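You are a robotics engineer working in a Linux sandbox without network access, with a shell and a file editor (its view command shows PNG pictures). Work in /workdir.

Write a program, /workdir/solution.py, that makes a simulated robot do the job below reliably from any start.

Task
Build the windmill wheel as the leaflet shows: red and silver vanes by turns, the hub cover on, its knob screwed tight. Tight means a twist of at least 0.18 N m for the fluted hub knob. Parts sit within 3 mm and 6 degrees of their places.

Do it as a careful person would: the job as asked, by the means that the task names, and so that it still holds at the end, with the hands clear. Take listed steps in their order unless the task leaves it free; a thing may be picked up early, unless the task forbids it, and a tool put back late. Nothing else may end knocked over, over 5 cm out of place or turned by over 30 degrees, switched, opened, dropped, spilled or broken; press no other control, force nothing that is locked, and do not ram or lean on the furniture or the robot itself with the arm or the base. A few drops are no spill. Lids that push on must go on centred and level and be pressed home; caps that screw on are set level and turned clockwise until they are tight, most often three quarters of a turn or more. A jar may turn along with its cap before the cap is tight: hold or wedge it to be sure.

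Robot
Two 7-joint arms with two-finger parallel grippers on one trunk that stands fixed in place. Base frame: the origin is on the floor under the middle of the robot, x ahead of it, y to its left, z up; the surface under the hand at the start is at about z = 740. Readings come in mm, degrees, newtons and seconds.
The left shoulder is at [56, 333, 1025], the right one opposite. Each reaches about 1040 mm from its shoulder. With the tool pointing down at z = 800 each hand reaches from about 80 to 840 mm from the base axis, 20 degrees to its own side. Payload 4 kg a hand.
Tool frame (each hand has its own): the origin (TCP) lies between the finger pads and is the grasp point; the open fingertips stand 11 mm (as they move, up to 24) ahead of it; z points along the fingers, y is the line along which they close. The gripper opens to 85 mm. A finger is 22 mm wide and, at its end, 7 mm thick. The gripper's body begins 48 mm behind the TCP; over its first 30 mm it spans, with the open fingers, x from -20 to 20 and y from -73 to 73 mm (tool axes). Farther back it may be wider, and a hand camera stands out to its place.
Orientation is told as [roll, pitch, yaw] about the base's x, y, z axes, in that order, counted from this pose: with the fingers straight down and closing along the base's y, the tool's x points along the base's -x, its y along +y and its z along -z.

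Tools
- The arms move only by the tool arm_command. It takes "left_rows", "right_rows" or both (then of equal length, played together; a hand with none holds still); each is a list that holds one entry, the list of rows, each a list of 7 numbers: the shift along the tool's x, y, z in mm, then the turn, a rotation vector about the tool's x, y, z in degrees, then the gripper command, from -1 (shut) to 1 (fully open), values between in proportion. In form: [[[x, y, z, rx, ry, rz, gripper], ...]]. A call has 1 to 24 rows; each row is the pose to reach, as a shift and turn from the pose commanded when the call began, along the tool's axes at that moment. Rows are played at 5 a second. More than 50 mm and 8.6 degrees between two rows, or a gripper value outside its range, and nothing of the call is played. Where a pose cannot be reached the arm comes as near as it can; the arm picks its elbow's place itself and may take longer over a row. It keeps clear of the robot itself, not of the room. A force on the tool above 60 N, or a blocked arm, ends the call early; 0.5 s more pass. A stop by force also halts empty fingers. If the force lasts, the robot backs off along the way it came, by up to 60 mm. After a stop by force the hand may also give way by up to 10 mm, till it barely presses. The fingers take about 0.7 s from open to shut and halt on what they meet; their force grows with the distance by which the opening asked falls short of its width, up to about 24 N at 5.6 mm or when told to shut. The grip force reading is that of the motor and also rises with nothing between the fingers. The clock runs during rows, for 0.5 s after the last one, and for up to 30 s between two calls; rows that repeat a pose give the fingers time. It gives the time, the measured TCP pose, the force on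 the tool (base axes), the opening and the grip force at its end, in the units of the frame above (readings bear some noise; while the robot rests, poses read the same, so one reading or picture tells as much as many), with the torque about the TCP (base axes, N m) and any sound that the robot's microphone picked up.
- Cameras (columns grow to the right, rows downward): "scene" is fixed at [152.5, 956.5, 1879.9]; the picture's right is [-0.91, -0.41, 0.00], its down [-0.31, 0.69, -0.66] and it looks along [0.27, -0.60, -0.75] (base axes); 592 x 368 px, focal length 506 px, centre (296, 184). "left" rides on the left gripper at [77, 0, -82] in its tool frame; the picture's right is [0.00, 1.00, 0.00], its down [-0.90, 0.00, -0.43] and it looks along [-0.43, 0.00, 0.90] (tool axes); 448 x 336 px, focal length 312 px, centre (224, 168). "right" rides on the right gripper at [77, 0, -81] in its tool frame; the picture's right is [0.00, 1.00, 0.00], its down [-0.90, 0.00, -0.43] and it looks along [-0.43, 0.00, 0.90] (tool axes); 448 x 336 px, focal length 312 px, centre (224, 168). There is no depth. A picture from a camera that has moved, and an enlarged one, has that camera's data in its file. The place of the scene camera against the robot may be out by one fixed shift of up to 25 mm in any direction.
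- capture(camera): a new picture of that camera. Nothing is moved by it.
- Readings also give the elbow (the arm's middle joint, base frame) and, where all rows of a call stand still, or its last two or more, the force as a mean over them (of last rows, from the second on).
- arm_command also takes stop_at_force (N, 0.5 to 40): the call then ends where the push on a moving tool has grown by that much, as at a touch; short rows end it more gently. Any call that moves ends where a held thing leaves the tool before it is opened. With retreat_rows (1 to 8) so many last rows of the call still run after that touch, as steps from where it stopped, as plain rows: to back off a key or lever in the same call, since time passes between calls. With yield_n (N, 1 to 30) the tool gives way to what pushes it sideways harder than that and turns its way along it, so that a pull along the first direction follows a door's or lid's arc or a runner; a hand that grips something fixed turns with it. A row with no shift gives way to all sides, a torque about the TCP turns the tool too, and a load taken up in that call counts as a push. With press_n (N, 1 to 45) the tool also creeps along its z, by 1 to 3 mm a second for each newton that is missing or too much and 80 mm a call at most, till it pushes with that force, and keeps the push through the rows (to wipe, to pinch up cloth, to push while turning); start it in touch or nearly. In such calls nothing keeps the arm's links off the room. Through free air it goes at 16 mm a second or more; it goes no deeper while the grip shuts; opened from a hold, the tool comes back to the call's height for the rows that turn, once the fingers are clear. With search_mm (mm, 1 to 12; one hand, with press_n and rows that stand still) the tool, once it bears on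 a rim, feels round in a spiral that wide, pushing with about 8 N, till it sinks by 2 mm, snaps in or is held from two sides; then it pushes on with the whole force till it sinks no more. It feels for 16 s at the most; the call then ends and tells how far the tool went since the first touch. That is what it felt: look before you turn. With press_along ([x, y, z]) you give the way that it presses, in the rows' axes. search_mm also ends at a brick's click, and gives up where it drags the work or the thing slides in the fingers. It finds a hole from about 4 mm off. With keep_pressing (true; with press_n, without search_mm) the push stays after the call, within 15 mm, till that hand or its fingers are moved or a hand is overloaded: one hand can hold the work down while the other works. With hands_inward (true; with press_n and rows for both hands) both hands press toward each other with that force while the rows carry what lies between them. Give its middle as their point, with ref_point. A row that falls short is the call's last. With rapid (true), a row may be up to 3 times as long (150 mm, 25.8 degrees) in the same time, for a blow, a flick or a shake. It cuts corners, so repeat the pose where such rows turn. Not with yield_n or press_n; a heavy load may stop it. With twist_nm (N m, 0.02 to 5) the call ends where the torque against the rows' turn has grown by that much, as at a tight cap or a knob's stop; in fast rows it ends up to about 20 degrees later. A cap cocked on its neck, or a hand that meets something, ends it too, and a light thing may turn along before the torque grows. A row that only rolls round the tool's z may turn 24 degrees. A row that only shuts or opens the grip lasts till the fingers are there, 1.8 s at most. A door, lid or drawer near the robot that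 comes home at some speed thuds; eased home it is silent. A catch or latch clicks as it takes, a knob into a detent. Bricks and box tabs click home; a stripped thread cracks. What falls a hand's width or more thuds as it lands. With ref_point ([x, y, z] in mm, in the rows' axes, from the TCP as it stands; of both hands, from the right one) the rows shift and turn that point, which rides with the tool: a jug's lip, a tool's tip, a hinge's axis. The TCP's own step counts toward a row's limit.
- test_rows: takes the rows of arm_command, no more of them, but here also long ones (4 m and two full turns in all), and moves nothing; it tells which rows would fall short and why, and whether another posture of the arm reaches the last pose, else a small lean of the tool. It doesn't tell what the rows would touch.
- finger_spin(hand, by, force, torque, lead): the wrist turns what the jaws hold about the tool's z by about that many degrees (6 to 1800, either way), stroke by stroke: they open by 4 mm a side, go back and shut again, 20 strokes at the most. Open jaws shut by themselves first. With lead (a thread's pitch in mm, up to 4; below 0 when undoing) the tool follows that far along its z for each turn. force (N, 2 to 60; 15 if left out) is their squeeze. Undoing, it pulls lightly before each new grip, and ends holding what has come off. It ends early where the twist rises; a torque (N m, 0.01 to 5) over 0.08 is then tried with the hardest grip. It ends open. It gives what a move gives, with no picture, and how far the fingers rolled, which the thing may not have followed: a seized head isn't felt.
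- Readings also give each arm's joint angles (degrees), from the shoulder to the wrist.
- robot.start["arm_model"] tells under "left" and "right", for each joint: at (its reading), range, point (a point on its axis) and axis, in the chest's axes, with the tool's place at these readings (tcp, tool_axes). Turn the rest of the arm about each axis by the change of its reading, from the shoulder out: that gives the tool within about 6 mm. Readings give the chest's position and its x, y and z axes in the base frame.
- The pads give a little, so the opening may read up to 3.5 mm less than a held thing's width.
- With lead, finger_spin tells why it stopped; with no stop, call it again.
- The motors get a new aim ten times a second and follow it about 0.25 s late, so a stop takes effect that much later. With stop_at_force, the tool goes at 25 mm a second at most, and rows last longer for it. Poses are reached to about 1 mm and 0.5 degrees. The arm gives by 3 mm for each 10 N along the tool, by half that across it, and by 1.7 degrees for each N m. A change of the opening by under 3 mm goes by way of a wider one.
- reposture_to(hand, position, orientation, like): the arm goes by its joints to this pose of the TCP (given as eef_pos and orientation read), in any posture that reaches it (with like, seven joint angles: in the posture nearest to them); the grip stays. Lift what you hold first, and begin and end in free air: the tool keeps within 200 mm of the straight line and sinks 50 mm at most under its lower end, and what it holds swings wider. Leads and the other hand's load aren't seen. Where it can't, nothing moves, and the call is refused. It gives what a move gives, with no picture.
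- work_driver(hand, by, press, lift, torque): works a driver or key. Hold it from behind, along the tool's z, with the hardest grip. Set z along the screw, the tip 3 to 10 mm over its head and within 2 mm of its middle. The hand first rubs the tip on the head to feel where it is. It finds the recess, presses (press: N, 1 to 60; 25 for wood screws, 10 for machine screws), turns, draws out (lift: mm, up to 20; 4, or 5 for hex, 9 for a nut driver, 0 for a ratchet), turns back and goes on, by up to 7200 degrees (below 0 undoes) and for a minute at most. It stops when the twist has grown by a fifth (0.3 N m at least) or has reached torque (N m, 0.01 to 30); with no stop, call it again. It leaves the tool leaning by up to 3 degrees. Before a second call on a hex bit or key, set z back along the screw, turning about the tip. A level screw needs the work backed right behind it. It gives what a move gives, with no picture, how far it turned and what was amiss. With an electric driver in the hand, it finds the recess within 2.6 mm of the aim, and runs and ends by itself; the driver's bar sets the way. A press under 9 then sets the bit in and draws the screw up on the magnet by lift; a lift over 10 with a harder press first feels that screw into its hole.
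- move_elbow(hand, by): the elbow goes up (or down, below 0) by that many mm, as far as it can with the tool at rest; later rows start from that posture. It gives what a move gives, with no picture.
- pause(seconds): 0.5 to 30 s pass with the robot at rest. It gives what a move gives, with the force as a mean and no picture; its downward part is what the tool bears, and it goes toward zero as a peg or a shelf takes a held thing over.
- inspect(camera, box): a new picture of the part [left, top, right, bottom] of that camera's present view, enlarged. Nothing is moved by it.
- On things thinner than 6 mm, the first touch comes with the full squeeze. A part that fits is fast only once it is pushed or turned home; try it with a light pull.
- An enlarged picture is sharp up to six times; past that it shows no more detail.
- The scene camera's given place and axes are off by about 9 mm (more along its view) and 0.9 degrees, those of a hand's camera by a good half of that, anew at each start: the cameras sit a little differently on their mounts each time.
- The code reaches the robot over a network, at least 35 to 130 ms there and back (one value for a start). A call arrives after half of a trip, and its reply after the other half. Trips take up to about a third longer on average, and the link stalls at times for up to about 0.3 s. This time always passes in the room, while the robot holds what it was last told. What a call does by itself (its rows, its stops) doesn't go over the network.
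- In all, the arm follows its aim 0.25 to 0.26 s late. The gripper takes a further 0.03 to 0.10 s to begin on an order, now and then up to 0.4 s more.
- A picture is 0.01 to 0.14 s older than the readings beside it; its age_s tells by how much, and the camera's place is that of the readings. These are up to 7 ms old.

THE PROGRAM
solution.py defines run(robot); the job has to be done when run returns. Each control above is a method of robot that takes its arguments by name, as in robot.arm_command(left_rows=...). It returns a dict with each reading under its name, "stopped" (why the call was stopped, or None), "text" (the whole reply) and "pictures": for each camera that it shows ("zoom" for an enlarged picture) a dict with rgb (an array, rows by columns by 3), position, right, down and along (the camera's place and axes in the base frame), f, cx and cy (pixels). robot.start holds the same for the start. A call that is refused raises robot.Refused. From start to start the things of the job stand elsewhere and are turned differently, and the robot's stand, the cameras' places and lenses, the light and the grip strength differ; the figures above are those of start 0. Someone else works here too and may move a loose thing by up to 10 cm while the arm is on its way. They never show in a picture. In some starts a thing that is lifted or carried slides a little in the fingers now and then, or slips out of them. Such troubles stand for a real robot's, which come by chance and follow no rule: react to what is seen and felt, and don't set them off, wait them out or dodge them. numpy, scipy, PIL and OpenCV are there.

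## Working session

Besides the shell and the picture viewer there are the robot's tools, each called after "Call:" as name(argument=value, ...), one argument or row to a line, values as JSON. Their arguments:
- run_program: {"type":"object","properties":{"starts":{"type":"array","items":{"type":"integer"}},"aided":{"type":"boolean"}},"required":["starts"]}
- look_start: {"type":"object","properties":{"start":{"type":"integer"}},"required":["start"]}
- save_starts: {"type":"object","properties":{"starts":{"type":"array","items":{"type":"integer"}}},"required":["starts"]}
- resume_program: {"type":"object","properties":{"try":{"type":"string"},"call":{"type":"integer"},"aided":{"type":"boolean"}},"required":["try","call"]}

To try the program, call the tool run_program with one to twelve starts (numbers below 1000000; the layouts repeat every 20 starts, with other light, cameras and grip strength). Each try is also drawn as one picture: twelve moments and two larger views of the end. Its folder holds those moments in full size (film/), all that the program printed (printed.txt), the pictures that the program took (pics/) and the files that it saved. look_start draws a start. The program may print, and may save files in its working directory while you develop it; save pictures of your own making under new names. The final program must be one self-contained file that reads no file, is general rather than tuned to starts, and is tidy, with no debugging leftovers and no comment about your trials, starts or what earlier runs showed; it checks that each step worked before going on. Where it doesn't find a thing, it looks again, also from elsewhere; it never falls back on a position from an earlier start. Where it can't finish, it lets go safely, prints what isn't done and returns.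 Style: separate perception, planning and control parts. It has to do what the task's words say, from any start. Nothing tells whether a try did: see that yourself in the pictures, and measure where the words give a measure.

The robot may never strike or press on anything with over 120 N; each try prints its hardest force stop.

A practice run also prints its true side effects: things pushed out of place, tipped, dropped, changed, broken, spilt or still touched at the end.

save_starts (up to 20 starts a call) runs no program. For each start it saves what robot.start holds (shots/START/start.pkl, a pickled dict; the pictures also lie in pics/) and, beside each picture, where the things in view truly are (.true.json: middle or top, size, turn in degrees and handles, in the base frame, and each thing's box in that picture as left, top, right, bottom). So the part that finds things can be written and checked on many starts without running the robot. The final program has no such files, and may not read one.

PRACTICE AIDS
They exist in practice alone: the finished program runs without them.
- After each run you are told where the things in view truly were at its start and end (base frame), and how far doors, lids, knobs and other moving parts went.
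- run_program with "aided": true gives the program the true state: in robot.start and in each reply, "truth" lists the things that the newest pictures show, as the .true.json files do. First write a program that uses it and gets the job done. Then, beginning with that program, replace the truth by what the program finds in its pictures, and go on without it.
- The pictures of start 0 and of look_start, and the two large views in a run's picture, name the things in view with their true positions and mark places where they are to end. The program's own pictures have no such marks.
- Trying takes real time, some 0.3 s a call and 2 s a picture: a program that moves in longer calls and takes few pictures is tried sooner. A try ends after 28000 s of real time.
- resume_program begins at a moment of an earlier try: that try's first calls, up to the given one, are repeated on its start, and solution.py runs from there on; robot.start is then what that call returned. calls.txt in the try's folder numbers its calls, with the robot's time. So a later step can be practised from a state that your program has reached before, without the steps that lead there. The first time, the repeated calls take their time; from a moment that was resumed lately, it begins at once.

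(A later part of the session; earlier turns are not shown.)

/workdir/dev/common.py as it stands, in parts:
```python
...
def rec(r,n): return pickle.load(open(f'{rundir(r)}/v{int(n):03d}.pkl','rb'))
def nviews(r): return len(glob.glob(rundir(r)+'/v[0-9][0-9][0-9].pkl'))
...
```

```bash
cd /workdir && cat src/6_job.py; cat dev/hook.py
```

```text
# =============================================================================
# The job
# =============================================================================

TRIES = 10  # setbacks that one step may have
SURVEY_HEIGHT = 450
TIGHT = 0.3  # well over the 0.18 N m asked, as the torque readings are noisy


class Job:
    def __init__(self, robot):
        link = Link(robot)
        self.arms = {side: Arm(link, side) for side in SIDES}
        self.scene = Scene()
        self.hint = None  # where a part was last known before it went missing

    def steps(self):
        """The leaflet's steps in their order, between getting ready and the last check."""
        parts = [f"{shape.name} {number}" for shape in VANES for number in (1, 2, 3, 4)]
        parts += ["the hub cover", "setting the knob on"]
        return [("finding the wheel frame", self.find_frame),
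                *((f"setting up the {side} camera", partial(self.set_up_camera, side)) for side in SIDES),
                ("finding the parts", self.survey),
                *((name, partial(self.mount_parts, count)) for count, name in enumerate(parts, 1)),
                ("screwing the knob tight", self.screw_knob),
                ("the last check", self.check_wheel)]

    def attempt(self, step):
        for _ in range(TRIES):
            try:
                step()
                return True
            except Setback as setback:
                print("Setback:", setback)
                if setback.where is not None:
                    self.hint = setback.where
                    self.scene.forget_near(setback.where)
                self.free_hands()
        return False

    # ---- moving about

    def send(self, side, goal):
        """Sends one arm to a pose, with the other one out of its way."""
        self.park(other_side(side))
        arm = self.arms[side]
        arm.rise()
        arm.travel(goal, self.scene.things())
        return arm

    def park(self, side):
        arm = self.arms[side]
        if distance(arm.pose, rest_pose(side)) > 10:
            arm.rise()
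            arm.travel(rest_pose(side), self.scene.things())

    def free_hands(self):
        """Sets down what is still held and lifts both hands clear."""
        for arm in self.arms.values():
            with suppress(Setback):
                if arm.load:
                    self.lay_down(arm)
            with suppress(Setback):
                if arm.load:
                    arm.set_down()
                elif arm.opening < arm.width - 3:
                    arm.set_opening(arm.width + 8)
                arm.rise()

    def withdraw(self):
        for side in SIDES:
            with suppress(Setback):
                self.park(side)

    # ---- looking

    def view_from(self, side, pose):
        self.arms[side].rise()
        self.arms[side].opening = 85
        return self.send(side, pose).look()

    def close_view(self, side, tool, thing, aside=0):
        return self.view_from(side, viewing_pose(self.scene, side, tool, thing, aside))

    def overhead_views(self, spots, height=SURVEY_HEIGHT, **wishes):
        for spot in spots:
            if plan := plan_look(self.scene, spot, height, **wishes):
                yield self.view_from(*plan)

    def around_wheel(self, xs, ys):
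        return place(self.scene.wheel.pose) + grid(xs, ys, [0])

    def find_frame(self):
        spots = [(600, 0), (600, 200), (600, -200), (450, 0), (700, 0)]
        for view in self.overhead_views(spots):
            if sighting := find_wheel(view, WHEEL, UNCALIBRATED):
                yaw = wrap(yaw_of(sighting.pose), WHEEL.period)
                self.scene.wheel = Thing(WHEEL, level_pose((*sighting.pose[:2, 3], TABLE), yaw))
                behind = self.overhead_views(self.around_wheel([130], [0, 120, -120]))
                self.note_leaflet(itertools.chain([view], behind))
                return
        raise Setback("the wheel frame is not to be seen")

    def note_leaflet(self, views):
        if sighting := next(filter(None, map(find_leaflet, views)), None):
            self.scene.leaflet = Thing(LEAFLET, sighting.pose)

    def set_up_camera(self, side):
        wheel = self.scene.wheel
        views, poses, mount = [], [], np.eye(4)
        overhead = self.overhead_views(self.around_wheel([0], [0]), sides=[side])
        near = (self.view_from(side, tool) for tool in calibration_poses(side, wheel))
        for view in itertools.chain(overhead, near):
            view.pose = view.reported @ mount
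            if sighting := find_wheel(view, WHEEL, UNCALIBRATED):
                views.append(view)
                poses.append(turned_like(sighting.pose, wheel.pose, WHEEL.period))
                mount, wheel.pose, error = calibrate(views, poses)
        if len(views) < 3 or error > 0.5:
            raise Setback(f"the {side} camera's pictures of the wheel frame do not agree")
        self.arms[side].mount = mount
        views[0].pose = views[0].reported @ mount
        self.note_leaflet(views[:1])

    def survey(self):
        for view in self.overhead_views(self.around_wheel([0], [-330, 0, 260, 470])):
            self.scene.take_in(view)

    def look_for(self, shape):
        """Looks for a missing part: first where it was lost, then all over the table."""
        near, self.hint = [] if self.hint is None else [self.hint], None
        everywhere = self.around_wheel([-70, 110], [-400, -200, 0, 200, 400, 550])
        for view in itertools.chain(self.overhead_views(near, 380), self.overhead_views(near, 300, facing=0),
                                    self.overhead_views(sorted(everywhere, key=lambda spot: spot[1]), 380, facing=0)):
            self.scene.take_in(view)
            if not self.scene.is_missing(shape):
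                return
        if not self.scene.lying(shape):
            raise Setback(f"a {shape.name} is not to be found")

    def follow_wheel(self, view, in_front=()):
        if not self.scene.track_wheel(view, in_front):
            raise Setback("the wheel frame is not seen where it was")

    def regain_wheel(self):
        views = self.overhead_views(self.around_wheel([-20], [0, 120, -120]))
        if self.scene.wheel_lost and not any(map(self.scene.locate_wheel, views)):
            raise Setback("the wheel frame is not to be found")

    # ---- taking and placing

    def mount_parts(self, count):
        """Mounts parts in the leaflet's order until so many sit in the wheel."""
        while len(self.scene.filled_seats()) < count:
            transfer = self.choose_transfer(next(filter(self.scene.open_seats, PARTS)))
            arm = self.arms[transfer.side]
            self.reach_for(arm, transfer)
            self.take(arm, transfer.part, transfer.grasp)
            if not transfer.seat:
                raise Setback(f"the {transfer.part.shape.name} first has to lie elsewhere")
            self.insert(arm, transfer.seat)
            self.check_seat(arm, transfer.seat)

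    def choose_transfer(self, shape):
        if self.scene.is_missing(shape):
            self.look_for(shape)
        self.regain_wheel()
        if transfer := plan_transfer(self.scene, shape):
            return transfer
        raise Setback(f"no {shape.name} can be gripped", self.scene.lying(shape)[0].middle)

    def reach_for(self, arm, transfer):
        """Brings the open fingers just above the part, measuring it from two places on the way."""
        part, views = transfer.part, []
        part.pose, self.hint = transfer.start, part.middle

        def measure(view):
            views.append(view)
            if (not self.scene.track_part(views, part) or distance(part.pose, transfer.start) > 15
                    or turn_between(part.pose, transfer.start) > 12):
                raise Setback(f"the {part.shape.name} does not lie as it was seen before")

        measure(self.close_view(arm.side, part.pose @ transfer.grasp, part, aside=35))
        arm.opening = GRIPS[part.shape].taking + 16
        arm.move(raised(part.pose @ transfer.grasp, 32))
        measure(arm.look())

    def take(self, arm, part, grasp):
        shape, grip = part.shape, GRIPS[part.shape]
        arm.opening = grip.taking
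        tool = taking_pose(shape, part.pose @ grasp)
        arm.move(raised(tool, 24))
        if arm.feel_toward(tool, 5) and distance(arm.pose, tool) > 3:
            raise Setback(f"the fingers met something above the {shape.name}", part.middle)
        arm.set_opening(0)
        if abs(arm.width - grip.width) > 3:
            raise Setback(f"the fingers shut to {arm.width:.0f} mm at the {shape.name}", part.middle)
        self.scene.lift_off(part)
        arm.load = Thing(shape, settled_in_fingers(shape, inv(arm.pose) @ part.pose))
        arm.rise()

    def lay_down(self, arm):
        arm.rise()
        tool = plan_resting(self.scene, arm.side, *arm.carried(), inv(arm.load.pose))
        if tool is None:
            raise Setback(f"there is no bare place for the {arm.load.shape.name}")
        self.scene.loose.append(self.send(arm.side, arm.clear_pose(tool)).set_down())

    def line_up(self, arm, seat):
        """Holds the part over its seat and measures both. Returns the tool pose that seats it."""
        scene, load = self.scene, arm.load
        for _ in range(4):
            choice = leaving_choice(arm.side, seat.shape, inv(load.pose), scene.pose_of(seat), scene.things())
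            if choice is NO_CHOICE:
                break
            in_seat = inv(scene.pose_of(seat)) @ choice.part
            view = self.send(arm.side, arm.clear_pose(choice.tool)).look()
            measured = measure_load(view, arm.pose, load)
            if measured is None:
                raise Setback(f"the {seat.shape.name} cannot be made out in the fingers")
            load.pose = measured
            self.follow_wheel(view, arm.carried())
            home = scene.pose_of(seat) @ in_seat @ inv(load.pose)
            if level_distance(arm.pose, home) < 15 and turn_between(arm.pose, home) < 8:
                return home
        raise Setback(f"the {seat.shape.name} cannot be brought over its seat")

    def insert(self, arm, seat):
        def way_left():
            return arm.pose[2, 3] - home[2, 3]

        play = min(seat.entry / 2, 4)
        for _ in range(3):
            home = self.line_up(arm, seat)
            arm.move(raised(home, max(way_left(), seat.entry + 6)))
            if not arm.feel_toward(raised(home, seat.entry + 5), 5, step=5):
                arm.feel_toward(raised(home, -7), 5, step=3)
            if play < way_left() < seat.entry + 4:
                arm.press([arm.aim] * 10, 10, search_mm=3)
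            if -5 < way_left() < play:
                arm.let_go()
                seat.filled = True
                arm.rise(CLEAR_HEIGHT + 15)
                return
        raise Setback(f"the {seat.shape.name} does not go home")

    def check_seat(self, arm, seat):
        view = self.close_view(arm.side, arm.pose, Thing(seat.shape, self.scene.pose_of(seat)))
        self.follow_wheel(view)
        if not self.scene.check_seat(view, seat):
            self.hint = place(self.scene.pose_of(seat))
            raise Setback(f"the {seat.shape.name} does not sit right")

    # ---- the knob

    def screw_knob(self):
        scene = self.scene
        self.regain_wheel()
        plan = plan_screwing(scene)
        if not plan:
            raise Setback("the hands cannot both reach the wheel")
        turner, holder = self.arms[plan.turner], self.arms[plan.holder]
        rest = scene.wheel.pose @ plan.rest

        def wheel_now():
            self.follow_wheel(turner.look(), [Thing(hand_shape(0), holder.pose)])
            if distance(scene.wheel.pose @ plan.rest, rest) > 8:
                raise Setback("the wheel frame has moved")
            return scene.wheel.pose

        turner.opening, holder.opening = 60, 0
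        self.send(plan.turner, raised(scene.wheel.pose @ plan.grip, 50))
        wheel_now()
        holder.travel(raised(rest, 45) @ shift(0, 0, -70), scene.things())
        try:
            holder.move(raised(rest, 35))
            self.hold_frame(holder, wheel_now() @ plan.rest)
            wheel = wheel_now()
            self.tighten(turner, wheel @ plan.grip, place(wheel), plan.stroke)
        finally:
            turner.set_opening(GRIPS[KNOB].leaving)
            turner.rise(CLEAR_HEIGHT + 30)
            holder.rise(TABLE + 45)
            holder.move(holder.aim @ shift(0, 0, -70))
            self.park(plan.holder)
        scene.seats[-1].offset = shift(0, 0, KNOB_SEAT)

    def hold_frame(self, arm, rest):
        arm.move(raised(rest, 25))
        arm.feel_toward(raised(rest, -7), 4)
        if abs(arm.pose[2, 3] - rest[2, 3]) > 4:
            raise Setback("the fingers did not come down on the ring")
        arm.press([arm.aim] * 5, 15, keep_pressing=True)

    def tighten(self, arm, grip, axis, stroke):
        """Turns the knob clockwise, stroke by stroke, until it resists with the twist asked."""
        def arc(start, end, step):
            angles = np.linspace(start, end, int(abs(end - start) / step) + 2)[1:]
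            return [turn_about(axis, -angle * Z) @ grip for angle in angles]

        def angle_now():
            return wrap(facing_of(grip) - facing_of(arm.pose))

        arm.opening = GRIPS[KNOB].leaving
        arm.move(raised(grip, 35))
        if arm.feel_toward(grip, 5) and distance(arm.pose, grip) > 3:
            raise Setback("the fingers met something above the knob")
        free_run = 360 * (THREAD_START - KNOB_SEAT) / THREAD_PITCH
        for turned in np.arange(0, 1.6 * free_run, stroke):
            arm.set_opening(0)
            if abs(arm.width - GRIPS[KNOB].width) > 3:
                raise Setback(f"the fingers shut to {arm.width:.0f} mm at the knob")
            step = 7.5 if turned < 0.8 * free_run else 4
            if arm.press(arc(0, stroke, step), 4, twist_nm=0.2):
                for pose in arc(angle_now(), stroke + 5, 4):
                    if arm.twist_about(axis) >= TIGHT:
                        return
                    arm.play([pose])
            arm.set_opening(GRIPS[KNOB].leaving)
            arm.follow(arc(angle_now(), 0, 7.5))
        raise Setback("the knob does not tighten")

    def check_wheel(self):
        for view in self.overhead_views(self.around_wheel([0], [0]), 330):
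            self.scene.track_wheel(view)
            for seat in self.scene.seats:
                self.scene.check_seat(view, seat, 100)


def run(robot):
    job = Job(robot)
    steps = job.steps()
    while steps and job.attempt(steps[0][1]):
        steps.pop(0)
    job.withdraw()
    if steps:
        print("Not done:", "; ".join(name for name, _ in steps))
    else:
        print("The windmill wheel is built and its knob is tight.")


# ---------------- development hook (not part of the final file) ----------------
import pickle, sys, traceback, time as _time
np.set_printoptions(precision=2, suppress=True, linewidth=200, legacy="1.25")
_S = dict(n=0, calls=0, job=None, truth=None)
_NAMES = {'windmill wheel frame': WHEEL, 'red windmill vane': RED_VANE, 'silver windmill vane': SILVER_VANE,
          'windmill hub cover': COVER, 'fluted hub knob': KNOB, 'windmill leaflet': LEAFLET}
_CENTRE = {WHEEL: (0, 0, 31.4), RED_VANE: (43.9, 0, 12.2), SILVER_VANE: (43.9, 0, 12.2), COVER: (0, 0, 10),
           KNOB: (0, 0, 12), LEAFLET: (96, 0, 132.5)}
def _txt(p): return f'{place(p).round(1)} yaw {yaw_of(p):.1f} tilt {tilt_of(p):.1f}'
def _vs(shape, pose):
    shape = shape if shape in _CENTRE else WHEEL
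    c = apply(pose, _CENTRE[shape])
    ts = [t for t in _S['truth'] or [] if _NAMES.get(t['name']) is shape]
    if not ts: return f'{shape.name} {_txt(pose)}'
    t = min(ts, key=lambda t: norm(c - t['centre']))
    dy = wrap(yaw_of(pose) - t['yaw'] - 90 * (shape is LEAFLET), shape.period) if shape.period else 0
    return f"{shape.name} {_txt(pose)} ERR {(c - t['centre']).round(1)} dyaw {dy:.1f} true tilt {t['tilt']}"
def _wrap(owner, name, after):
    old = owner[name] if isinstance(owner, dict) else getattr(owner, name)
    def new(*a, **k):
        r = old(*a, **k); after(r, *a, **k); return r
    owner.__setitem__(name, new) if isinstance(owner, dict) else setattr(owner, name, new)
def _state():
    j = _S['job']; sc = j.scene
    return dict(wheel=sc.wheel and sc.wheel.pose, leaflet=sc.leaflet and sc.leaflet.pose,
                loose=[(p.shape.name, p.pose) for p in sc.loose], filled=[s.filled for s in sc.seats],
                offsets=[s.offset for s in sc.seats], table=sc.landmarks[::20], bare=np.packbits(sc.bare),
                mounts={s: a.mount for s, a in j.arms.items()}, openings={s: a.opening for s, a in j.arms.items()},
                loads={s: a.load and (a.load.shape.name, a.load.pose) for s, a in j.arms.items()})
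def _call(r, link, control, **k):
    _S['calls'] += 1
    if 'truth' in r: _S['truth'] = r['truth']
    f = sys._getframe(2); names = []
    while f and f.f_code.co_name not in ('attempt', 'run'):
        if f.f_code.co_name not in ('new', 'play', 'look', '<genexpr>', 'follow'): names.append(f.f_code.co_name)
        f = f.f_back
    where = '<'.join(names[:3]); R = link.readings
    if control == 'capture':
        side = k['camera']; a = _S['job'].arms[side]
        p = dict(r['pictures'][side]); p['png'] = cv2.imencode('.png', np.asarray(p.pop('rgb'), np.uint8))[1].tobytes()
        pickle.dump(dict(pic=p, side=side, tool=a.pose, width=a.width, truth=r.get('truth'), where=where, call=_S['calls'], **_state()),
                    open(f"v{_S['n']:03d}.pkl", 'wb'))
        print(f"[{_S['calls']}] view {_S['n']} {side} {where}"); _S['n'] += 1
    elif control == 'arm_command':
        side = 'left' if 'left_rows' in k else 'right'; a = _S['job'].arms[side]
        extra = [l[:150] for l in r['text'].split('\n') if not l.startswith(('left_', 'right_', 'chest', 'time', 'left joints', 'right joints'))]
        print(f"[{_S['calls']}] {R['time']:.0f}s {side[0]} {where} n{len(k[side + '_rows'][0])} {place(a.pose)} f{facing_of(a.pose):.0f} l{norm(lean_of(a.pose)):.0f} w{a.width} F{a.reading('contact_force').round(1)} sw{swivel_of(side, a.pose, a.reading('elbow')):.0f} q{a.reading('joint angles').round().astype(int)}", *extra)
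    elif control != 'pause': print(f"[{_S['calls']}]", control, k, r['stopped'], [l[:150] for l in r['text'].split('\n') if not l.startswith(('left_', 'right_', 'chest', 'time', 'left joints', 'right joints'))])
_wrap(Link, 'call', _call)
_wrap(Job, 'line_up', lambda r, *a: print('      HOME', place(r)))
_wrap(Job, '__init__', lambda r, j, robot: _S.update(job=j, n=0, calls=0))
_wrap(Scene, 'track_wheel', lambda r, sc, *a, **k: print('      WHEEL', r, _vs(WHEEL, sc.wheel.pose), _S.get('last')))
_wrap(globals(), 'fit', lambda r, *a, **k: _S.update(last=(round(r.support, 2), r.count)))
_wrap(globals(), 'best_fit', lambda r, *a, **k: print(f'      FIT {sys._getframe(2).f_code.co_name} {r.support:.2f}/{r.count}', _vs(r.shape, r.pose)))
_wrap(Arm, 'twist_about', lambda r, *a: print('      TWIST', round(r, 3)))
_wrap(globals(), 'find_parts', lambda r, *a, **k: [print(f'      SEEN {s.support:.2f}/{s.count}', _vs(s.shape, s.pose)) for s in r])
for _n in ('find_leaflet', 'find_wheel'):
    _wrap(globals(), _n, lambda r, *a, _n=_n, **k: print('      ', _n, r and f'{r.support:.2f}/{r.count} ' + _vs(r.shape, r.pose)))
_wrap(globals(), 'calibrate', lambda r, *a, **k: print('      CAL', place(r[0]), rotation_vector(r[0]), round(r[2], 2), _vs(WHEEL, r[1])))
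_run = run
def run(robot):
    t0 = _time.process_time()
    try: _run(robot)
    except Exception: traceback.print_exc(file=sys.stdout)
    print('cpu', round(_time.process_time() - t0), 'views', _S['n'])
```

```bash
cd /workdir && cat dev/common.py dev/patch.py dev/show.py dev/crop.py dev/brief.sh dev/t2.py dev/build.sh; ls runs; ls runs/011_start0; nproc
```

```text
import pickle,json,glob,sys,time,os
for f in sorted(glob.glob('/workdir/src/[1-6]_*.py')): exec(compile(open(f).read(),f,'exec'))
np.set_printoptions(precision=2,suppress=True,linewidth=170)
def tool_of(pos,ori): return make_pose(pos,Rotation.from_euler('xyz',ori,degrees=True).as_matrix()@np.diag([-1.,1,-1]))
def shot_view(s,side):
    st=pickle.load(open(f'/workdir/shots/{s}/start.pkl','rb'))
    v=View(st['pictures'][side],np.eye(4),Thing(hand_shape(85,False),tool_of(st[side+'_eef_pos'],st[side+'_orientation'])))
    v.rgb=st['pictures'][side]['rgb'];v.truth=json.load(open(f'/workdir/shots/{s}/pics/000_{side}.true.json'))['things'];return v
def old_view(path,mount=np.eye(4)):
    P=pickle.load(open(path,'rb'));v=View(P,mount,Thing(hand_shape(round(P['w']),False),make_pose(P['p'],P['R'])));v.rgb=P['rgb'];v.truth=P['truth'];return v
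def draw(v,things,others=(),k=2,text='',gamma=.8):
    im=cv2.resize(v.rgb,None,fx=k,fy=k,interpolation=cv2.INTER_CUBIC);im=(255*(im/255)**gamma).astype('u1').copy()
    for t in things:
        th=Thing(t.shape,t.pose)
        if t.shape.name=='hand':
            px,n,sh=v.outline(t.shape.edges,t.pose)
            for u in px[sh]: cv2.circle(im,tuple(((u+.5)*k).astype(int).tolist()),1,(0,255,255),-1)
            continue
        m=match_edges(v,th,others,2)
        for u,n,o,w in zip(m.pixels,m.normals,m.offsets,m.weights):
            u=u-n*o;cv2.circle(im,tuple(((u+.5)*k).astype(int).tolist()),1 if k>1 else 0,(0,255,0) if w>.5 and abs(o)<1.2 else (255,0,255),-1)
        if hasattr(t,'support'):
            u=v.project(np.zeros((1,3)),t.pose)[0];cv2.putText(im,f'{t.shape.name[:3]} {t.support:.2f}/{t.count}',tuple((np.clip(u,10,[380,330])*k).astype(int).tolist()),0,.4,(255,255,0))
    cv2.putText(im,text,(3,12),0,.45,(255,255,0));return im
def sheet(ims,cols,path='/workdir/v/a.png'):
    ims=list(ims)
    while len(ims)%cols: ims.append(ims[0]*0)
    cv2.imwrite(path,np.vstack([np.hstack(ims[i:i+cols]) for i in range(0,len(ims),cols)])[...,::-1])
def txt(p): return f'{place(p).round(1)} yaw {yaw_of(p):.1f} tilt {tilt_of(p):.1f}'
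NAMES={'windmill wheel frame':WHEEL,'red windmill vane':RED_VANE,'silver windmill vane':SILVER_VANE,'windmill hub cover':COVER,'fluted hub knob':KNOB,'windmill leaflet':LEAFLET}
CENTRE={WHEEL:(0,0,31.5),RED_VANE:(43.9,0,12.2),SILVER_VANE:(43.9,0,12.2),COVER:(0,0,10),KNOB:(0,0,12),LEAFLET:(96,0,132.5)}
def true_things(truth):
    out=[]
    for t in truth or []:
        if t['name'] in NAMES:
            sh=NAMES[t['name']];th=Thing(sh,level_pose(t['centre'],t['yaw']+(90 if sh is LEAFLET else 0))@shift(*-np.array(CENTRE[sh])));th.tilt=t['tilt'];out.append(th)
    return out
BYNAME={s.name:s for s in (WHEEL,RED_VANE,SILVER_VANE,COVER,KNOB,LEAFLET)}
def rundir(r):
    a=str(r).split('.');return glob.glob(f'/workdir/runs/{int(a[0]):03d}_start'+(a[1] if len(a)>1 else '*'))[0]
def rec(r,n): return pickle.load(open(f'{rundir(r)}/v{int(n):03d}.pkl','rb'))
def nviews(r): return len(glob.glob(rundir(r)+'/v[0-9][0-9][0-9].pkl'))
def load(r,n,final_mount=True):
    d=rec(r,n);p=d['pic'];p['rgb']=cv2.imdecode(np.frombuffer(p['png'],np.uint8),1)
    mount=(rec(r,nviews(r)-1) if final_mount else d)['mounts'][d['side']]
    v=View(p,mount,Thing(hand_shape(round(d['width']),False),d['tool']));v.rgb=p['rgb'];v.truth=d['truth'];v.d=d
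    sc=Scene()
    if d['wheel'] is not None: sc.wheel=Thing(WHEEL,d['wheel'])
    if d['leaflet'] is not None: sc.leaflet=Thing(LEAFLET,d['leaflet'])
    sc.loose=[Thing(BYNAME[n],p) for n,p in d['loose']];sc.landmarks=d['table']
    if 'bare' in d: sc.bare=np.unpackbits(d['bare'])[:len(sc.bare)]>0
    for s,f,o in zip(sc.seats,d['filled'],d['offsets']): s.filled=f;s.offset=o
    l=d['loads'][d['side']];v.load=l and Thing(BYNAME[l[0]],l[1]);v.carried=[Thing(v.load.shape,d['tool']@v.load.pose)] if l else []
    return v,sc
import re
def sub(f,a,b,n=1):
    s=open(f).read()
    assert s.count(a)>=1,(f,a)
    assert n==0 or s.count(a)==n,(f,a,s.count(a))
    open(f,'w').write(s.replace(a,b))
def between(f,a,b,new):
    s=open(f).read();i=s.index(a);j=s.index(b,i) if b else len(s)
    open(f,'w').write(s[:i]+new+s[j:])
G,M,P,L,C,J=[f'/workdir/src/{n}.py' for n in ('1_geometry','2_models','3_perception','4_planning','5_control','6_job')]
# show.py run:view ... [-t] draws believed things (or truth with -t); -r raw
exec(open('/workdir/dev/common.py').read())
ims=[];A=[a for a in sys.argv[1:] if a[0]!='-'];k=1 if '-s' in sys.argv else 2
for a in A:
    r,ns=a.split(':')
    for n in ns.split(','):
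        v,sc=load(r,n)
        th=[] if '-r' in sys.argv else true_things(v.truth) if '-t' in sys.argv else sc.things()+v.carried+[v.fingers]
        ims.append(draw(v,th,k=k,text=f"{r}:{n} {v.d['side']} {v.d['where']}"))
sheet(ims,min(len(ims),4//k))
# crop.py name run:view,... : enlarged crops round each true thing of that name with the true outline
exec(open('/workdir/dev/common.py').read())
def crop(v,t,size=440,over=True):
    px=v.project(t.shape.edges.points,t.pose);c=(px.min(0)+px.max(0))/2;h=np.ptp(px,axis=0).max()/2+8
    k=size/(2*h);M=np.array([[k,0,-k*(c[0]-h)],[0,k,-k*(c[1]-h)]])
    im=cv2.warpAffine(v.rgb,M,(size,size),flags=cv2.INTER_CUBIC);im=(255*(im/255)**.8).astype('u1').copy()
    if over:
        p,n,sh=v.outline(t.shape.edges,t.pose);sh[sh]=~t.hides(v.eye,t.points[sh],-.7)
        for u in p[sh]: cv2.circle(im,tuple((M@[*u,1]).round().astype(int).tolist()),1,(0,255,0),-1)
    return im,v.covers(px).mean()
if __name__=='__main__':
  ims=[]
  for a in sys.argv[2:]:
    r,ns=a.split(':')
    for n in ns.split(','):
        v,sc=load(r,n)
        for t in true_things(v.truth):
            if sys.argv[1] in t.shape.name and t.tilt<1:
                im,c=crop(v,t)
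                if c>.6: cv2.putText(im,f'{r}:{n}',(3,12),0,.45,(255,255,0));ims.append(im)
  sheet(ims[:12],4)
#!/bin/bash
# brief.sh run_dir : the telling lines of a log
grep -E "Setback|FIT|TWIST|WHEEL False|stopped|heard|Not done|built|Error|Trace|cpu|out of reach" $1/printed.txt | sed -E 's/the force on the tool changed.*/FORCE/; s/; the commanded pose.*//; s/<mount_parts//; s/ +/ /g' | cut -c1-${2:-170}
exec(open('/workdir/dev/common.py').read())
def true_scene(s):
    th={}
    for c in ['scene','left','right']:
        for t in json.load(open(f'/workdir/shots/{s}/pics/000_{c}.true.json'))['things']: th[(t['name'],tuple(t['centre']))]=t
    sc=Scene()
    for t in true_things(th.values()):
        if t.shape is WHEEL: t.pose=level_pose((*t.pose[:2,3],740),wrap(yaw_of(t.pose),45));sc.wheel=t
        elif t.shape is LEAFLET: sc.leaflet=t
        else: sc.loose.append(t);sc.landmarks=np.vstack([sc.landmarks,t.points])
    return sc
if __name__=='__main__':
  for s in range(20):
    sc=true_scene(s);o=[];t0=time.time()
    o.append('cal%d%d'%tuple(len(list(calibration_poses(a,sc.wheel))) for a in SIDES))
    o.append('onw%d'%sum(in_the_way(sc,p) for p in sc.loose))
    for shape in (*VANES,COVER,KNOB):
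        while sc.open_seats(shape):
            t=plan_transfer(sc,shape)
            if t.seat: o.append(f"{t.side[0]}{'F' if abs(facing_of(t.grasp))>90 and shape in VANES else ''}{lean_of(t.grasp)[:2].round().astype(int) if norm(lean_of(t.grasp))>1 else ''}")
            else:
                sc.loose.remove(t.part);sc.bare[:]=True;tool=plan_resting(sc,t.side,t.part,t.grasp);t.part.pose=tool@inv(t.grasp);sc.loose.append(t.part);o.append('RELAY '+t.part.shape.name+txt(t.part.pose));continue
            t.seat.filled=True;sc.loose.remove(t.part)
        o.append('|')
    p=plan_screwing(sc)
    o.append(f'{p.turner} {p.stroke} lean {norm(lean_of(p.grip)):.0f} tw {twist_of(p.turner,sc.wheel.pose@p.grip):.0f} rest {bearing(place(p.rest))+yaw_of(sc.wheel.pose):.0f} {norm(lean_of(p.rest)):.0f} {strain(p.holder,sc.wheel.pose@p.rest):.1f}' if p else 'NOSCREW')
    print(s,' '.join(o),round(time.time()-t0,1))
#!/bin/bash
cd /workdir
cat src/[1-6]_*.py > solution.py
if [ -n "$1" ]; then cat dev/hook.py >> solution.py; shift; for f in "$@"; do cat $f >> solution.py; done; fi
python -c "import solution" && wc -l solution.py; rm -rf __pycache__
002_start4
003_start8
004_start8
005_start4
006_start4
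007_start4
008_start4
009_start2
010_start0
010_start12
010_start2
011_start0
011_start12
011_start2
calls.txt
film
film.png
pics
printed.txt
solution.py
v000.pkl
v001.pkl
v002.pkl
v003.pkl
v004.pkl
v005.pkl
v006.pkl
v007.pkl
v008.pkl
v009.pkl
v010.pkl
v011.pkl
v012.pkl
v013.pkl
v014.pkl
v015.pkl
v016.pkl
v017.pkl
v018.pkl
v019.pkl
v020.pkl
v021.pkl
v022.pkl
v023.pkl
v024.pkl
v025.pkl
v026.pkl
v027.pkl
v028.pkl
v029.pkl
v030.pkl
v031.pkl
v032.pkl
v033.pkl
v034.pkl
v035.pkl
v036.pkl
v037.pkl
v038.pkl
v039.pkl
v040.pkl
v041.pkl
v042.pkl
v043.pkl
v044.pkl
v045.pkl
v046.pkl
v047.pkl
v048.pkl
v049.pkl
v050.pkl
v051.pkl
v052.pkl
v053.pkl
v054.pkl
v055.pkl
v056.pkl
v057.pkl
v058.pkl
v059.pkl
v060.pkl
v061.pkl
v062.pkl
v063.pkl
v064.pkl
v065.pkl
v066.pkl
2
```

```bash
cd /workdir && grep -nE "WHEEL|Setback|heard" runs/011_start0/printed.txt | sed -E 's/ +/ /g' | cut -c1-190; ls runs/011_start0/film
```

```text
53: WHEEL True wheel frame [579. 11.8 740. ] yaw 6.2 tilt 0.0 ERR [ 0. -0.2 0.4] dyaw 0.2 true tilt 0 (0.87, 512)
78: WHEEL True wheel frame [578.8 11.4 740. ] yaw 6.4 tilt 0.0 ERR [-0.2 -0.6 0.4] dyaw 0.4 true tilt 0 (0.86, 226)
88: WHEEL True wheel frame [578.8 11.3 740. ] yaw 6.4 tilt 0.0 ERR [-0.2 -0.7 0.4] dyaw 0.4 true tilt 0 (0.8, 304)
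105: WHEEL True wheel frame [578.6 12.9 740. ] yaw 6.1 tilt 0.0 ERR [-0.4 0.9 0.4] dyaw 0.1 true tilt 0 (0.88, 199)
115: WHEEL True wheel frame [578.7 13.6 740. ] yaw 5.9 tilt 0.0 ERR [-0.3 0.6 0.4] dyaw -0.1 true tilt 0 (0.84, 300)
135: WHEEL True wheel frame [579.7 11.7 740. ] yaw 6.2 tilt 0.0 ERR [ 0.7 -1.3 0.4] dyaw 0.2 true tilt 0 (0.84, 228)
145: WHEEL True wheel frame [579.5 11.2 740. ] yaw 6.2 tilt 0.0 ERR [ 0.5 -1.8 0.4] dyaw 0.2 true tilt 0 (0.78, 340)
162: WHEEL True wheel frame [579.6 11.6 740. ] yaw 6.4 tilt 0.0 ERR [ 0.6 -1.4 0.4] dyaw 0.4 true tilt 0 (0.85, 139)
171: WHEEL True wheel frame [579.4 11.9 740. ] yaw 6.3 tilt 0.0 ERR [ 0.4 -1.1 0.4] dyaw 0.3 true tilt 0 (0.8, 250)
188: WHEEL True wheel frame [578.5 13.2 740. ] yaw 6.0 tilt 0.0 ERR [-0.5 0.2 0.4] dyaw -0.0 true tilt 0 (0.85, 187)
197: WHEEL True wheel frame [578.9 12.8 740. ] yaw 6.0 tilt 0.0 ERR [-0.1 0.8 0.4] dyaw 0.0 true tilt 0 (0.83, 216)
213: WHEEL True wheel frame [578.7 13. 740. ] yaw 6.1 tilt 0.0 ERR [-0.3 1. 0.4] dyaw 0.1 true tilt 0 (0.84, 121)
223: WHEEL True wheel frame [581.3 15.4 740. ] yaw 5.9 tilt 0.0 ERR [-0.7 0.4 0.4] dyaw -0.1 true tilt 0 (0.8, 202)
240: WHEEL True wheel frame [582.1 13.8 740. ] yaw 6.0 tilt 0.0 ERR [ 0.1 -1.2 0.4] dyaw 0.0 true tilt 0 (0.76, 134)
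249: WHEEL True wheel frame [582. 14.1 740. ] yaw 6.1 tilt 0.0 ERR [ 1. -0.9 0.4] dyaw 0.1 true tilt 0 (0.73, 165)
265: WHEEL True wheel frame [581.9 14.1 740. ] yaw 6.1 tilt 0.0 ERR [ 0.9 -0.9 0.4] dyaw 0.1 true tilt 0 (0.73, 76)
275: WHEEL True wheel frame [581.7 13.9 740. ] yaw 6.0 tilt 0.0 ERR [ 0.7 -1.1 0.4] dyaw 0.0 true tilt 0 (0.71, 135)
292:Setback: the hub cover cannot be made out in the fingers
310:Setback: the hub cover cannot be made out in the fingers
328:Setback: the hub cover cannot be made out in the fingers
337:Setback: the hub cover does not lie as it was seen before
351:Setback: the hub cover cannot be made out in the fingers
360:Setback: the hub cover does not lie as it was seen before
374:Setback: the hub cover cannot be made out in the fingers
383:Setback: the hub cover does not lie as it was seen before
397:Setback: the hub cover cannot be made out in the fingers
406:Setback: the hub cover does not lie as it was seen before
00_0s.png
01_26s.png
02_54s.png
03_78s.png
04_106s.png
05_135s.png
06_177s.png
07_221s.png
08_288s.png
09_337s.png
10_423s.png
11_501s.png
```

View /workdir/runs/011_start0/film.png

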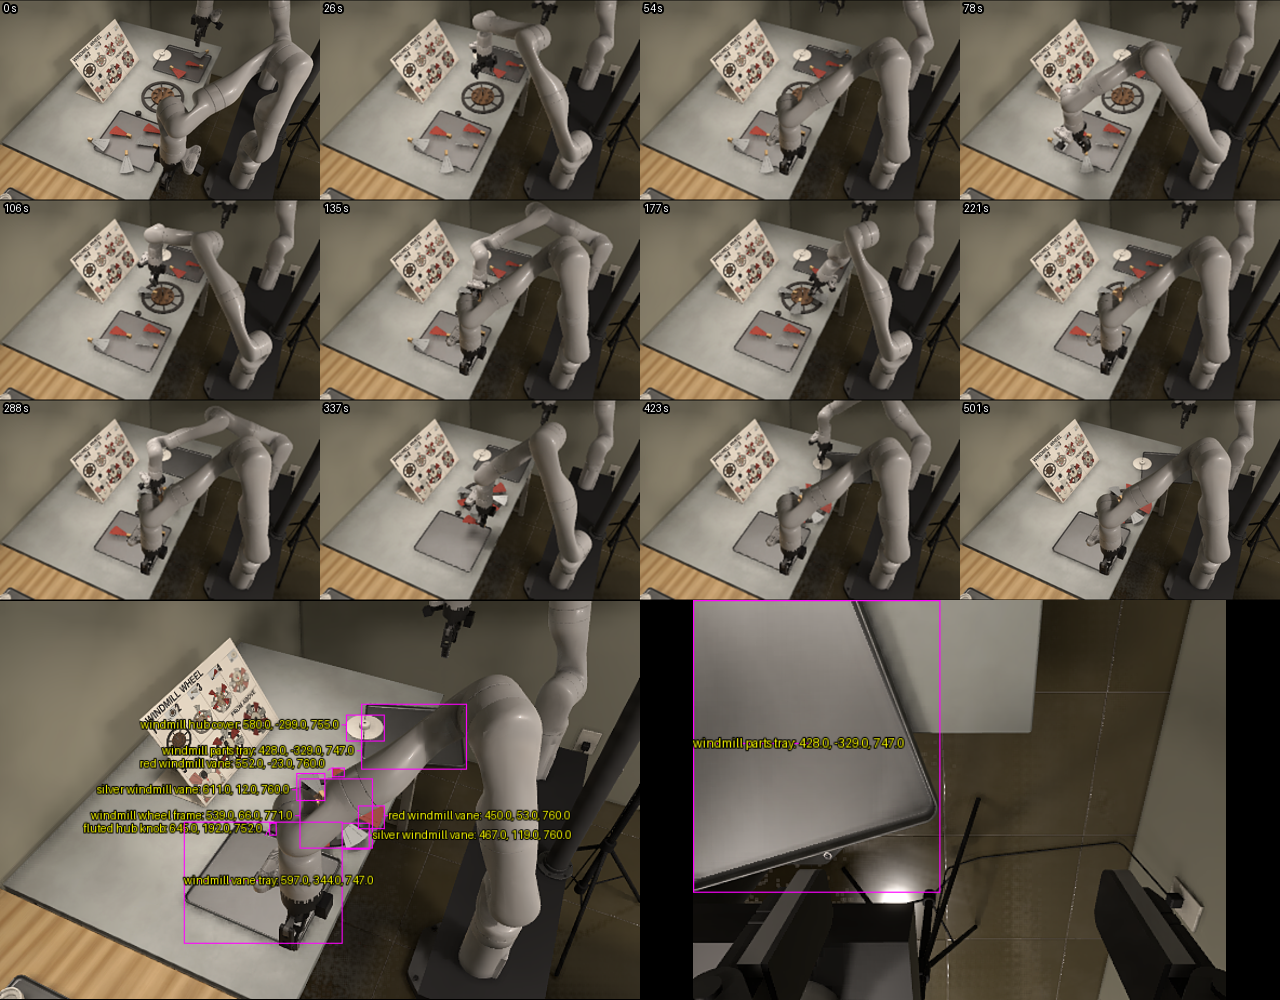

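```bash
cd /workdir && cat > dev/moves.py <<'E'
exec(open('/workdir/dev/common.py').read())
r=sys.argv[1];last={}
for n in range(nviews(r)):
    d=rec(r,n)
    for t in d['truth'] or []:
        if 'vane' in t['name'] and 'tray' not in t['name']: continue
        c=np.array([*t['centre'],t['yaw'],t['tilt']])
        if t['name'] not in last or np.abs(c-last[t['name']][1]).max()>2.5: print(n,d['call'],d['where'][:30],t['name'],c,'was',last.get(t['name']))
        last[t['name']]=(n,c)
E
python dev/moves.py 11.0; sed -n '276,330p' runs/011_start0/printed.txt | sed -E 's/ +/ /g; s/ sw[0-9]+ q\[[^]]*\]//' | cut -c1-200
```

```text
0 5 view_from<overhead_views<find_ windmill wheel frame [579.  12. 771. -84.   0.] was None
0 5 view_from<overhead_views<find_ windmill hub cover [ 733. -327.  755.   90.    0.] was None
0 5 view_from<overhead_views<find_ fluted hub knob [ 645.  187.  754. -113.   16.] was None
0 5 view_from<overhead_views<find_ windmill parts tray [ 580. -308.  747.  -90.    0.] was None
0 5 view_from<overhead_views<find_ windmill leaflet [951. -17. 873. -92.   0.] was None
1 8 view_from<overhead_views<set_u windmill vane tray [595. 335. 747. -90.   0.] was None
21 74 view_from<close_view<reach_for turned candle stand [920. 845. 771.   0.   0.] was None
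36 146 view_from<close_view<check_sea windmill wheel frame [582.  15. 771. -84.   0.] was (35, array([579.,  12., 771., -84.,   0.]))
47 193 line_up<insert<mount_parts windmill wheel frame [ 540.   58.  771. -124.    0.] was (46, array([581.,  15., 771., -84.,   0.]))
47 193 line_up<insert<mount_parts windmill hub cover [578.  14. 819. 139.  13.] was (46, array([ 733., -327.,  755.,   90.,    0.]))
47 193 line_up<insert<mount_parts windmill parts tray [468. -87. 778. -41.  13.] was (46, array([ 580., -308.,  747.,  -90.,    0.]))
48 199 view_from<close_view<reach_for windmill hub cover [ 578. -301.  755.  108.    0.] was (47, array([578.,  14., 819., 139.,  13.]))
48 199 view_from<close_view<reach_for windmill parts tray [ 426. -330.  747.  -72.    0.] was (47, array([468., -87., 778., -41.,  13.]))
50 207 line_up<insert<mount_parts windmill wheel frame [ 540.   62.  771. -125.    0.] was (49, array([ 540.,   58.,  771., -124.,    0.]))
50 207 line_up<insert<mount_parts windmill hub cover [581.  14. 818. 138.  13.] was (49, array([ 578., -301.,  755.,  108.,    0.]))
50 207 line_up<insert<mount_parts fluted hub knob [ 645.  190.  753. -113.    8.] was (49, array([ 645.,  188.,  754., -113.,   16.]))
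50 207 line_up<insert<mount_parts windmill parts tray [468. -84. 777. -42.  12.] was (49, array([ 426., -330.,  747.,  -72.,    0.]))
50 207 line_up<insert<mount_parts windmill vane tray [596. 341. 747. -90.   0.] was (49, array([595., 337., 747., -90.,   0.]))
51 213 view_from<close_view<reach_for windmill hub cover [ 580. -300.  755.  108.    0.] was (50, array([581.,  14., 818., 138.,  13.]))
51 213 view_from<close_view<reach_for windmill parts tray [ 428. -329.  747.  -72.    0.] was (50, array([468., -84., 777., -42.,  12.]))
53 221 line_up<insert<mount_parts windmill hub cover [581.  15. 818. 138.  12.] was (52, array([ 580., -300.,  755.,  108.,    0.]))
53 221 line_up<insert<mount_parts fluted hub knob [ 645.  191.  752. -113.    2.] was (52, array([ 645.,  190.,  753., -113.,    8.]))
53 221 line_up<insert<mount_parts windmill parts tray [468. -84. 777. -42.  12.] was (52, array([ 428., -329.,  747.,  -72.,    0.]))
54 227 view_from<close_view<reach_for windmill hub cover [ 580. -301.  755.  108.    0.] was (53, array([581.,  15., 818., 138.,  12.]))
54 227 view_from<close_view<reach_for windmill parts tray [ 428. -329.  747.  -72.    0.] was (53, array([468., -84., 777., -42.,  12.]))
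57 237 line_up<insert<mount_parts windmill hub cover [581.  15. 817. 138.  12.] was (56, array([ 580., -301.,  755.,  108.,    0.]))
57 237 line_up<insert<mount_parts windmill parts tray [468. -83. 777. -42.  12.] was (56, array([ 428., -329.,  747.,  -72.,    0.]))
58 243 view_from<close_view<reach_for windmill hub cover [ 581. -299.  755.  108.    0.] was (57, array([581.,  15., 817., 138.,  12.]))
58 243 view_from<close_view<reach_for windmill parts tray [ 429. -329.  747.  -72.    0.] was (57, array([468., -83., 777., -42.,  12.]))
61 253 line_up<insert<mount_parts windmill hub cover [581.  14. 818. 137.  12.] was (60, array([ 581., -299.,  755.,  108.,    0.]))
61 253 line_up<insert<mount_parts windmill parts tray [468. -83. 777. -43.  12.] was (60, array([ 429., -329.,  747.,  -72.,    0.]))
62 259 view_from<close_view<reach_for windmill hub cover [ 580. -300.  755.  108.    0.] was (61, array([581.,  14., 818., 137.,  12.]))
62 259 view_from<close_view<reach_for windmill parts tray [ 428. -330.  747.  -72.    0.] was (61, array([468., -83., 777., -43.,  12.]))
65 269 line_up<insert<mount_parts windmill hub cover [582.  15. 817. 138.  12.] was (64, array([ 580., -300.,  755.,  108.,    0.]))
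65 269 line_up<insert<mount_parts windmill parts tray [469. -83. 777. -42.  12.] was (64, array([ 428., -330.,  747.,  -72.,    0.]))
66 275 view_from<close_view<reach_for windmill hub cover [ 580. -299.  755.  108.    0.] was (65, array([582.,  15., 817., 138.,  12.]))
66 275 view_from<close_view<reach_for windmill parts tray [ 428. -329.  747.  -72.    0.] was (65, array([469., -83., 777., -42.,  12.]))
 FIT <genexpr> 0.90/107 red vane [617. -15. 747.9] yaw -39.0 tilt 0.2 ERR [ 0.1 -0.6 0.2] dyaw 0.0 true tilt 0
 FIT <genexpr> 0.90/107 red vane [617.2 -14.9 747.6] yaw -39.1 tilt 0.7 ERR [ 0.1 -0.6 0.2] dyaw -0.1 true tilt 0
[183] 358s l travel<park<send n17 [399.9 520.4 959.1] f-0 l0 w85.3 F[0.4 0.2 0.6]
[184] 361s r travel<send<view_from n11 [ 719.3 -363.7 838.6] f-1 l0 w85.2 F[ 0. -0.8 0.5]
[185] view 45 right view_from<close_view<reach_for
 FIT track_part 0.95/90 hub cover [ 732.9 -326.5 745.1] yaw -1.1 tilt 0.0 ERR [-0.1 0.5 0.1] dyaw 0.0 true tilt 0
[186] 363s r move<reach_for<mount_parts n4 [ 734.1 -327.4 806.6] f-1 l0 w68.1 F[0.4 0.5 0.6]
[187] view 46 right reach_for<mount_parts
 FIT track_part 0.71/79 hub cover [ 733.2 -326.7 746.3] yaw -7.5 tilt 0.1 ERR [0.2 0.3 1.3] dyaw 0.0 true tilt 0
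[188] 364s r move<take<mount_parts n2 [ 734.3 -327.7 800.2] f-8 l0 w52.8 F[ 0.6 -0.9 -0.1]
[189] 366s r feel_toward<take<mount_parts n7 [ 732.9 -327.5 775.5] f-8 l0 w52.8 F[-0.5 0.6 0.1]
[190] 368s r set_opening<take<mount_parts n1 [ 733.4 -328.1 777.4] f-8 l0 w33.5 F[ 0.5 -1.2 2.4]
[191] 370s r move<rise<take n7 [ 734.2 -328.2 844.3] f-8 l0 w33.5 F[-0.3 0. -2.5]
[192] 373s r travel<send<line_up n11 [579.7 14.5 843.2] f29 l0 w32.9 F[-2.4 -2.3 -1.5]
[193] view 47 right line_up<insert<mount_parts
 FIT measure_load 0.35/56 hub cover [577.5 13.6 818.3] yaw 28.8 tilt 2.9 ERR [-0. -0.2 9.3] dyaw 0.0 true tilt 13
Setback: the hub cover cannot be made out in the fingers
[194] 376s r travel<send<lay_down n9 [ 581.5 -300.4 844.1] f-0 l1 w32.5 F[-1.3 0.6 -1. ]
[195] 379s r feel_toward<set_down<lay_down n17 [ 580.2 -300.7 780.6] f-0 l1 w32.5 F[-0.7 -0.5 0.8] stopped in row 15 (right hand): the force on the tool changed by as much as was asked; the commanded 
[196] 380s r set_opening<let_go<set_down n1 [ 581. -300.3 780.7] f-0 l1 w45.5 F[ 0.2 -0.2 -0.3]
[197] 382s r move<rise<free_hands n6 [ 580.9 -300.8 834.9] f0 l1 w45.5 F[-0.2 0.8 0.1]
[198] 383s r travel<send<view_from n2 [ 565. -335.9 838.7] f-0 l1 w85.3 F[0.1 0.7 0.5]
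[199] view 48 right view_from<close_view<reach_for
 FIT track_part 0.95/90 hub cover [ 577.7 -300.3 745.4] yaw 1.7 tilt 0.1 ERR [-0.4 0.7 0.4] dyaw 0.0 true tilt 0
[200] 385s r move<reach_for<mount_parts n4 [ 577.3 -300.2 807.2] f2 l0 w68.7 F[ 0.4 0.2 -0.2]
[201] view 49 right reach_for<mount_parts
 FIT track_part 0.83/81 hub cover [ 577.8 -300.4 745.9] yaw -2.4 tilt 0.1 ERR [-0.2 0.6 0.9] dyaw 0.0 true tilt 0
[202] 386s r move<take<mount_parts n2 [ 578.1 -300.9 800. ] f-3 l0 w52.6 F[-0.4 -0.4 0.3]
[203] 389s r feel_toward<take<mount_parts n8 [ 577.9 -300.2 775.6] f-3 l0 w52.6 F[-0.1 -0.4 -0.8]
[204] 390s r set_opening<take<mount_parts n1 [ 578.4 -300.7 777.4] f-2 l0 w32.8 F[ 0.5 -1.8 2.9]
[205] 392s r move<rise<take n7 [ 577.9 -300.8 843.9] f-3 l0 w32.5 F[-1.4 0. -2. ]
[206] 395s r travel<send<line_up n9 [580.7 14.1 844.4] f29 l0 w32.5 F[-1.1 -1.2 -2. ]
[207] view 50 right line_up<insert<mount_parts
 FIT measure_load 0.38/64 hub cover [582.4 15.8 809.3] yaw 28.7 tilt 6.3 ERR [0.5 1.2 1.3] dyaw 0.0 true tilt 13
Setback: the hub cover cannot be made out in the fingers
[208] 397s r travel<send<lay_down n9 [ 580.7 -300.2 843.3] f-0 l0 w32.5 F[-0.1 0. -0.6]
[209] 401s r feel_toward<set_down<lay_down n16 [ 581.3 -299.8 782.8] f0 l0 w32.5 F[-0.3 0.3 0.3] stopped in row 14 (right hand): the force on the tool changed by as much as was asked; the commanded po
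[210] 402s r set_opening<let_go<set_down n1 [ 581.3 -299.8 782.8] f0 l0 w46.8 F[-0.5 -0.4 0.6]
[211] 404s r move<rise<free_hands n6 [ 581.3 -299.8 834.5] f0 l0 w46.8 F[ 0.5 -0.2 -0.5]
[212] 405s r travel<send<view_from n2 [ 564.7 -335.1 838.2] f0 l0 w85.0 F[0.3 0.2 0.3]
[213] view 51 right view_from<close_view<reach_for
 FIT track_part 0.64/91 hub cover [ 580.8 -299.8 747.3] yaw -2.3 tilt 0.1 ERR [0.8 0.2 2.3] dyaw 0.0 true tilt 0
[214] 406s r move<reach_for<mount_parts n4 [ 581.3 -300.1 809.3] f-2 l0 w68.4 F[ 0. 0. -0.3]
[215] view 52 right reach_for<mount_parts
 FIT track_part 0.88/79 hub cover [ 580.1 -299.4 745.6] yaw 0.5 tilt 0.0 ERR [0.1 0.6 0.6] dyaw 0.0 true tilt 0
[216] 408s r move<take<mount_parts n2 [ 580.2 -299.2 799.6] f1 l0 w52.4 F[-0.4 0. 0.3]
[217] 410s r feel_toward<take<mount_parts n7 [ 580. -299.3 775.7] f0 l0 w52.4 F[ 0.8 0.4 -0.3]
[218] 412s r set_opening<take<mount_parts n1 [ 580.7 -299. 777.5] f0 l0 w32.6 F[-0.3 0.6 2.4]
[219] 414s r move<rise<take n7 [ 579.6 -299.1 844.5] f0 l0 w32.6 F[-0.3 0. -1.9]
[220] 416s r travel<send<line_up n9 [581. 14.2 845. ] f29 l0 w32.6 F[-1.6 -0.7 -2.3]
[221] view 53 right line_up<insert<mount_parts
 FIT measure_load 0.38/66 hub cover [582.8 16.1 808.7] yaw 28.7 tilt 6.6 ERR [0.9 0.4 0.7] dyaw 0.0 true tilt 12
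Setback: the hub cover cannot be made out in the fingers
[222] 419s r travel<send<lay_down n9 [ 579.9 -301.6 844.6] f0 l0 w32.6 F[-1.7 -0.1 -1.5]
[223] 423s r feel_toward<set_down<lay_down n17 [ 581.1 -300.4 785.3] f-0 l0 w32.6 F[1.3 0.4 0.5] stopped in row 15 (right hand): the force on the tool changed by as much as was asked; the commanded po
```

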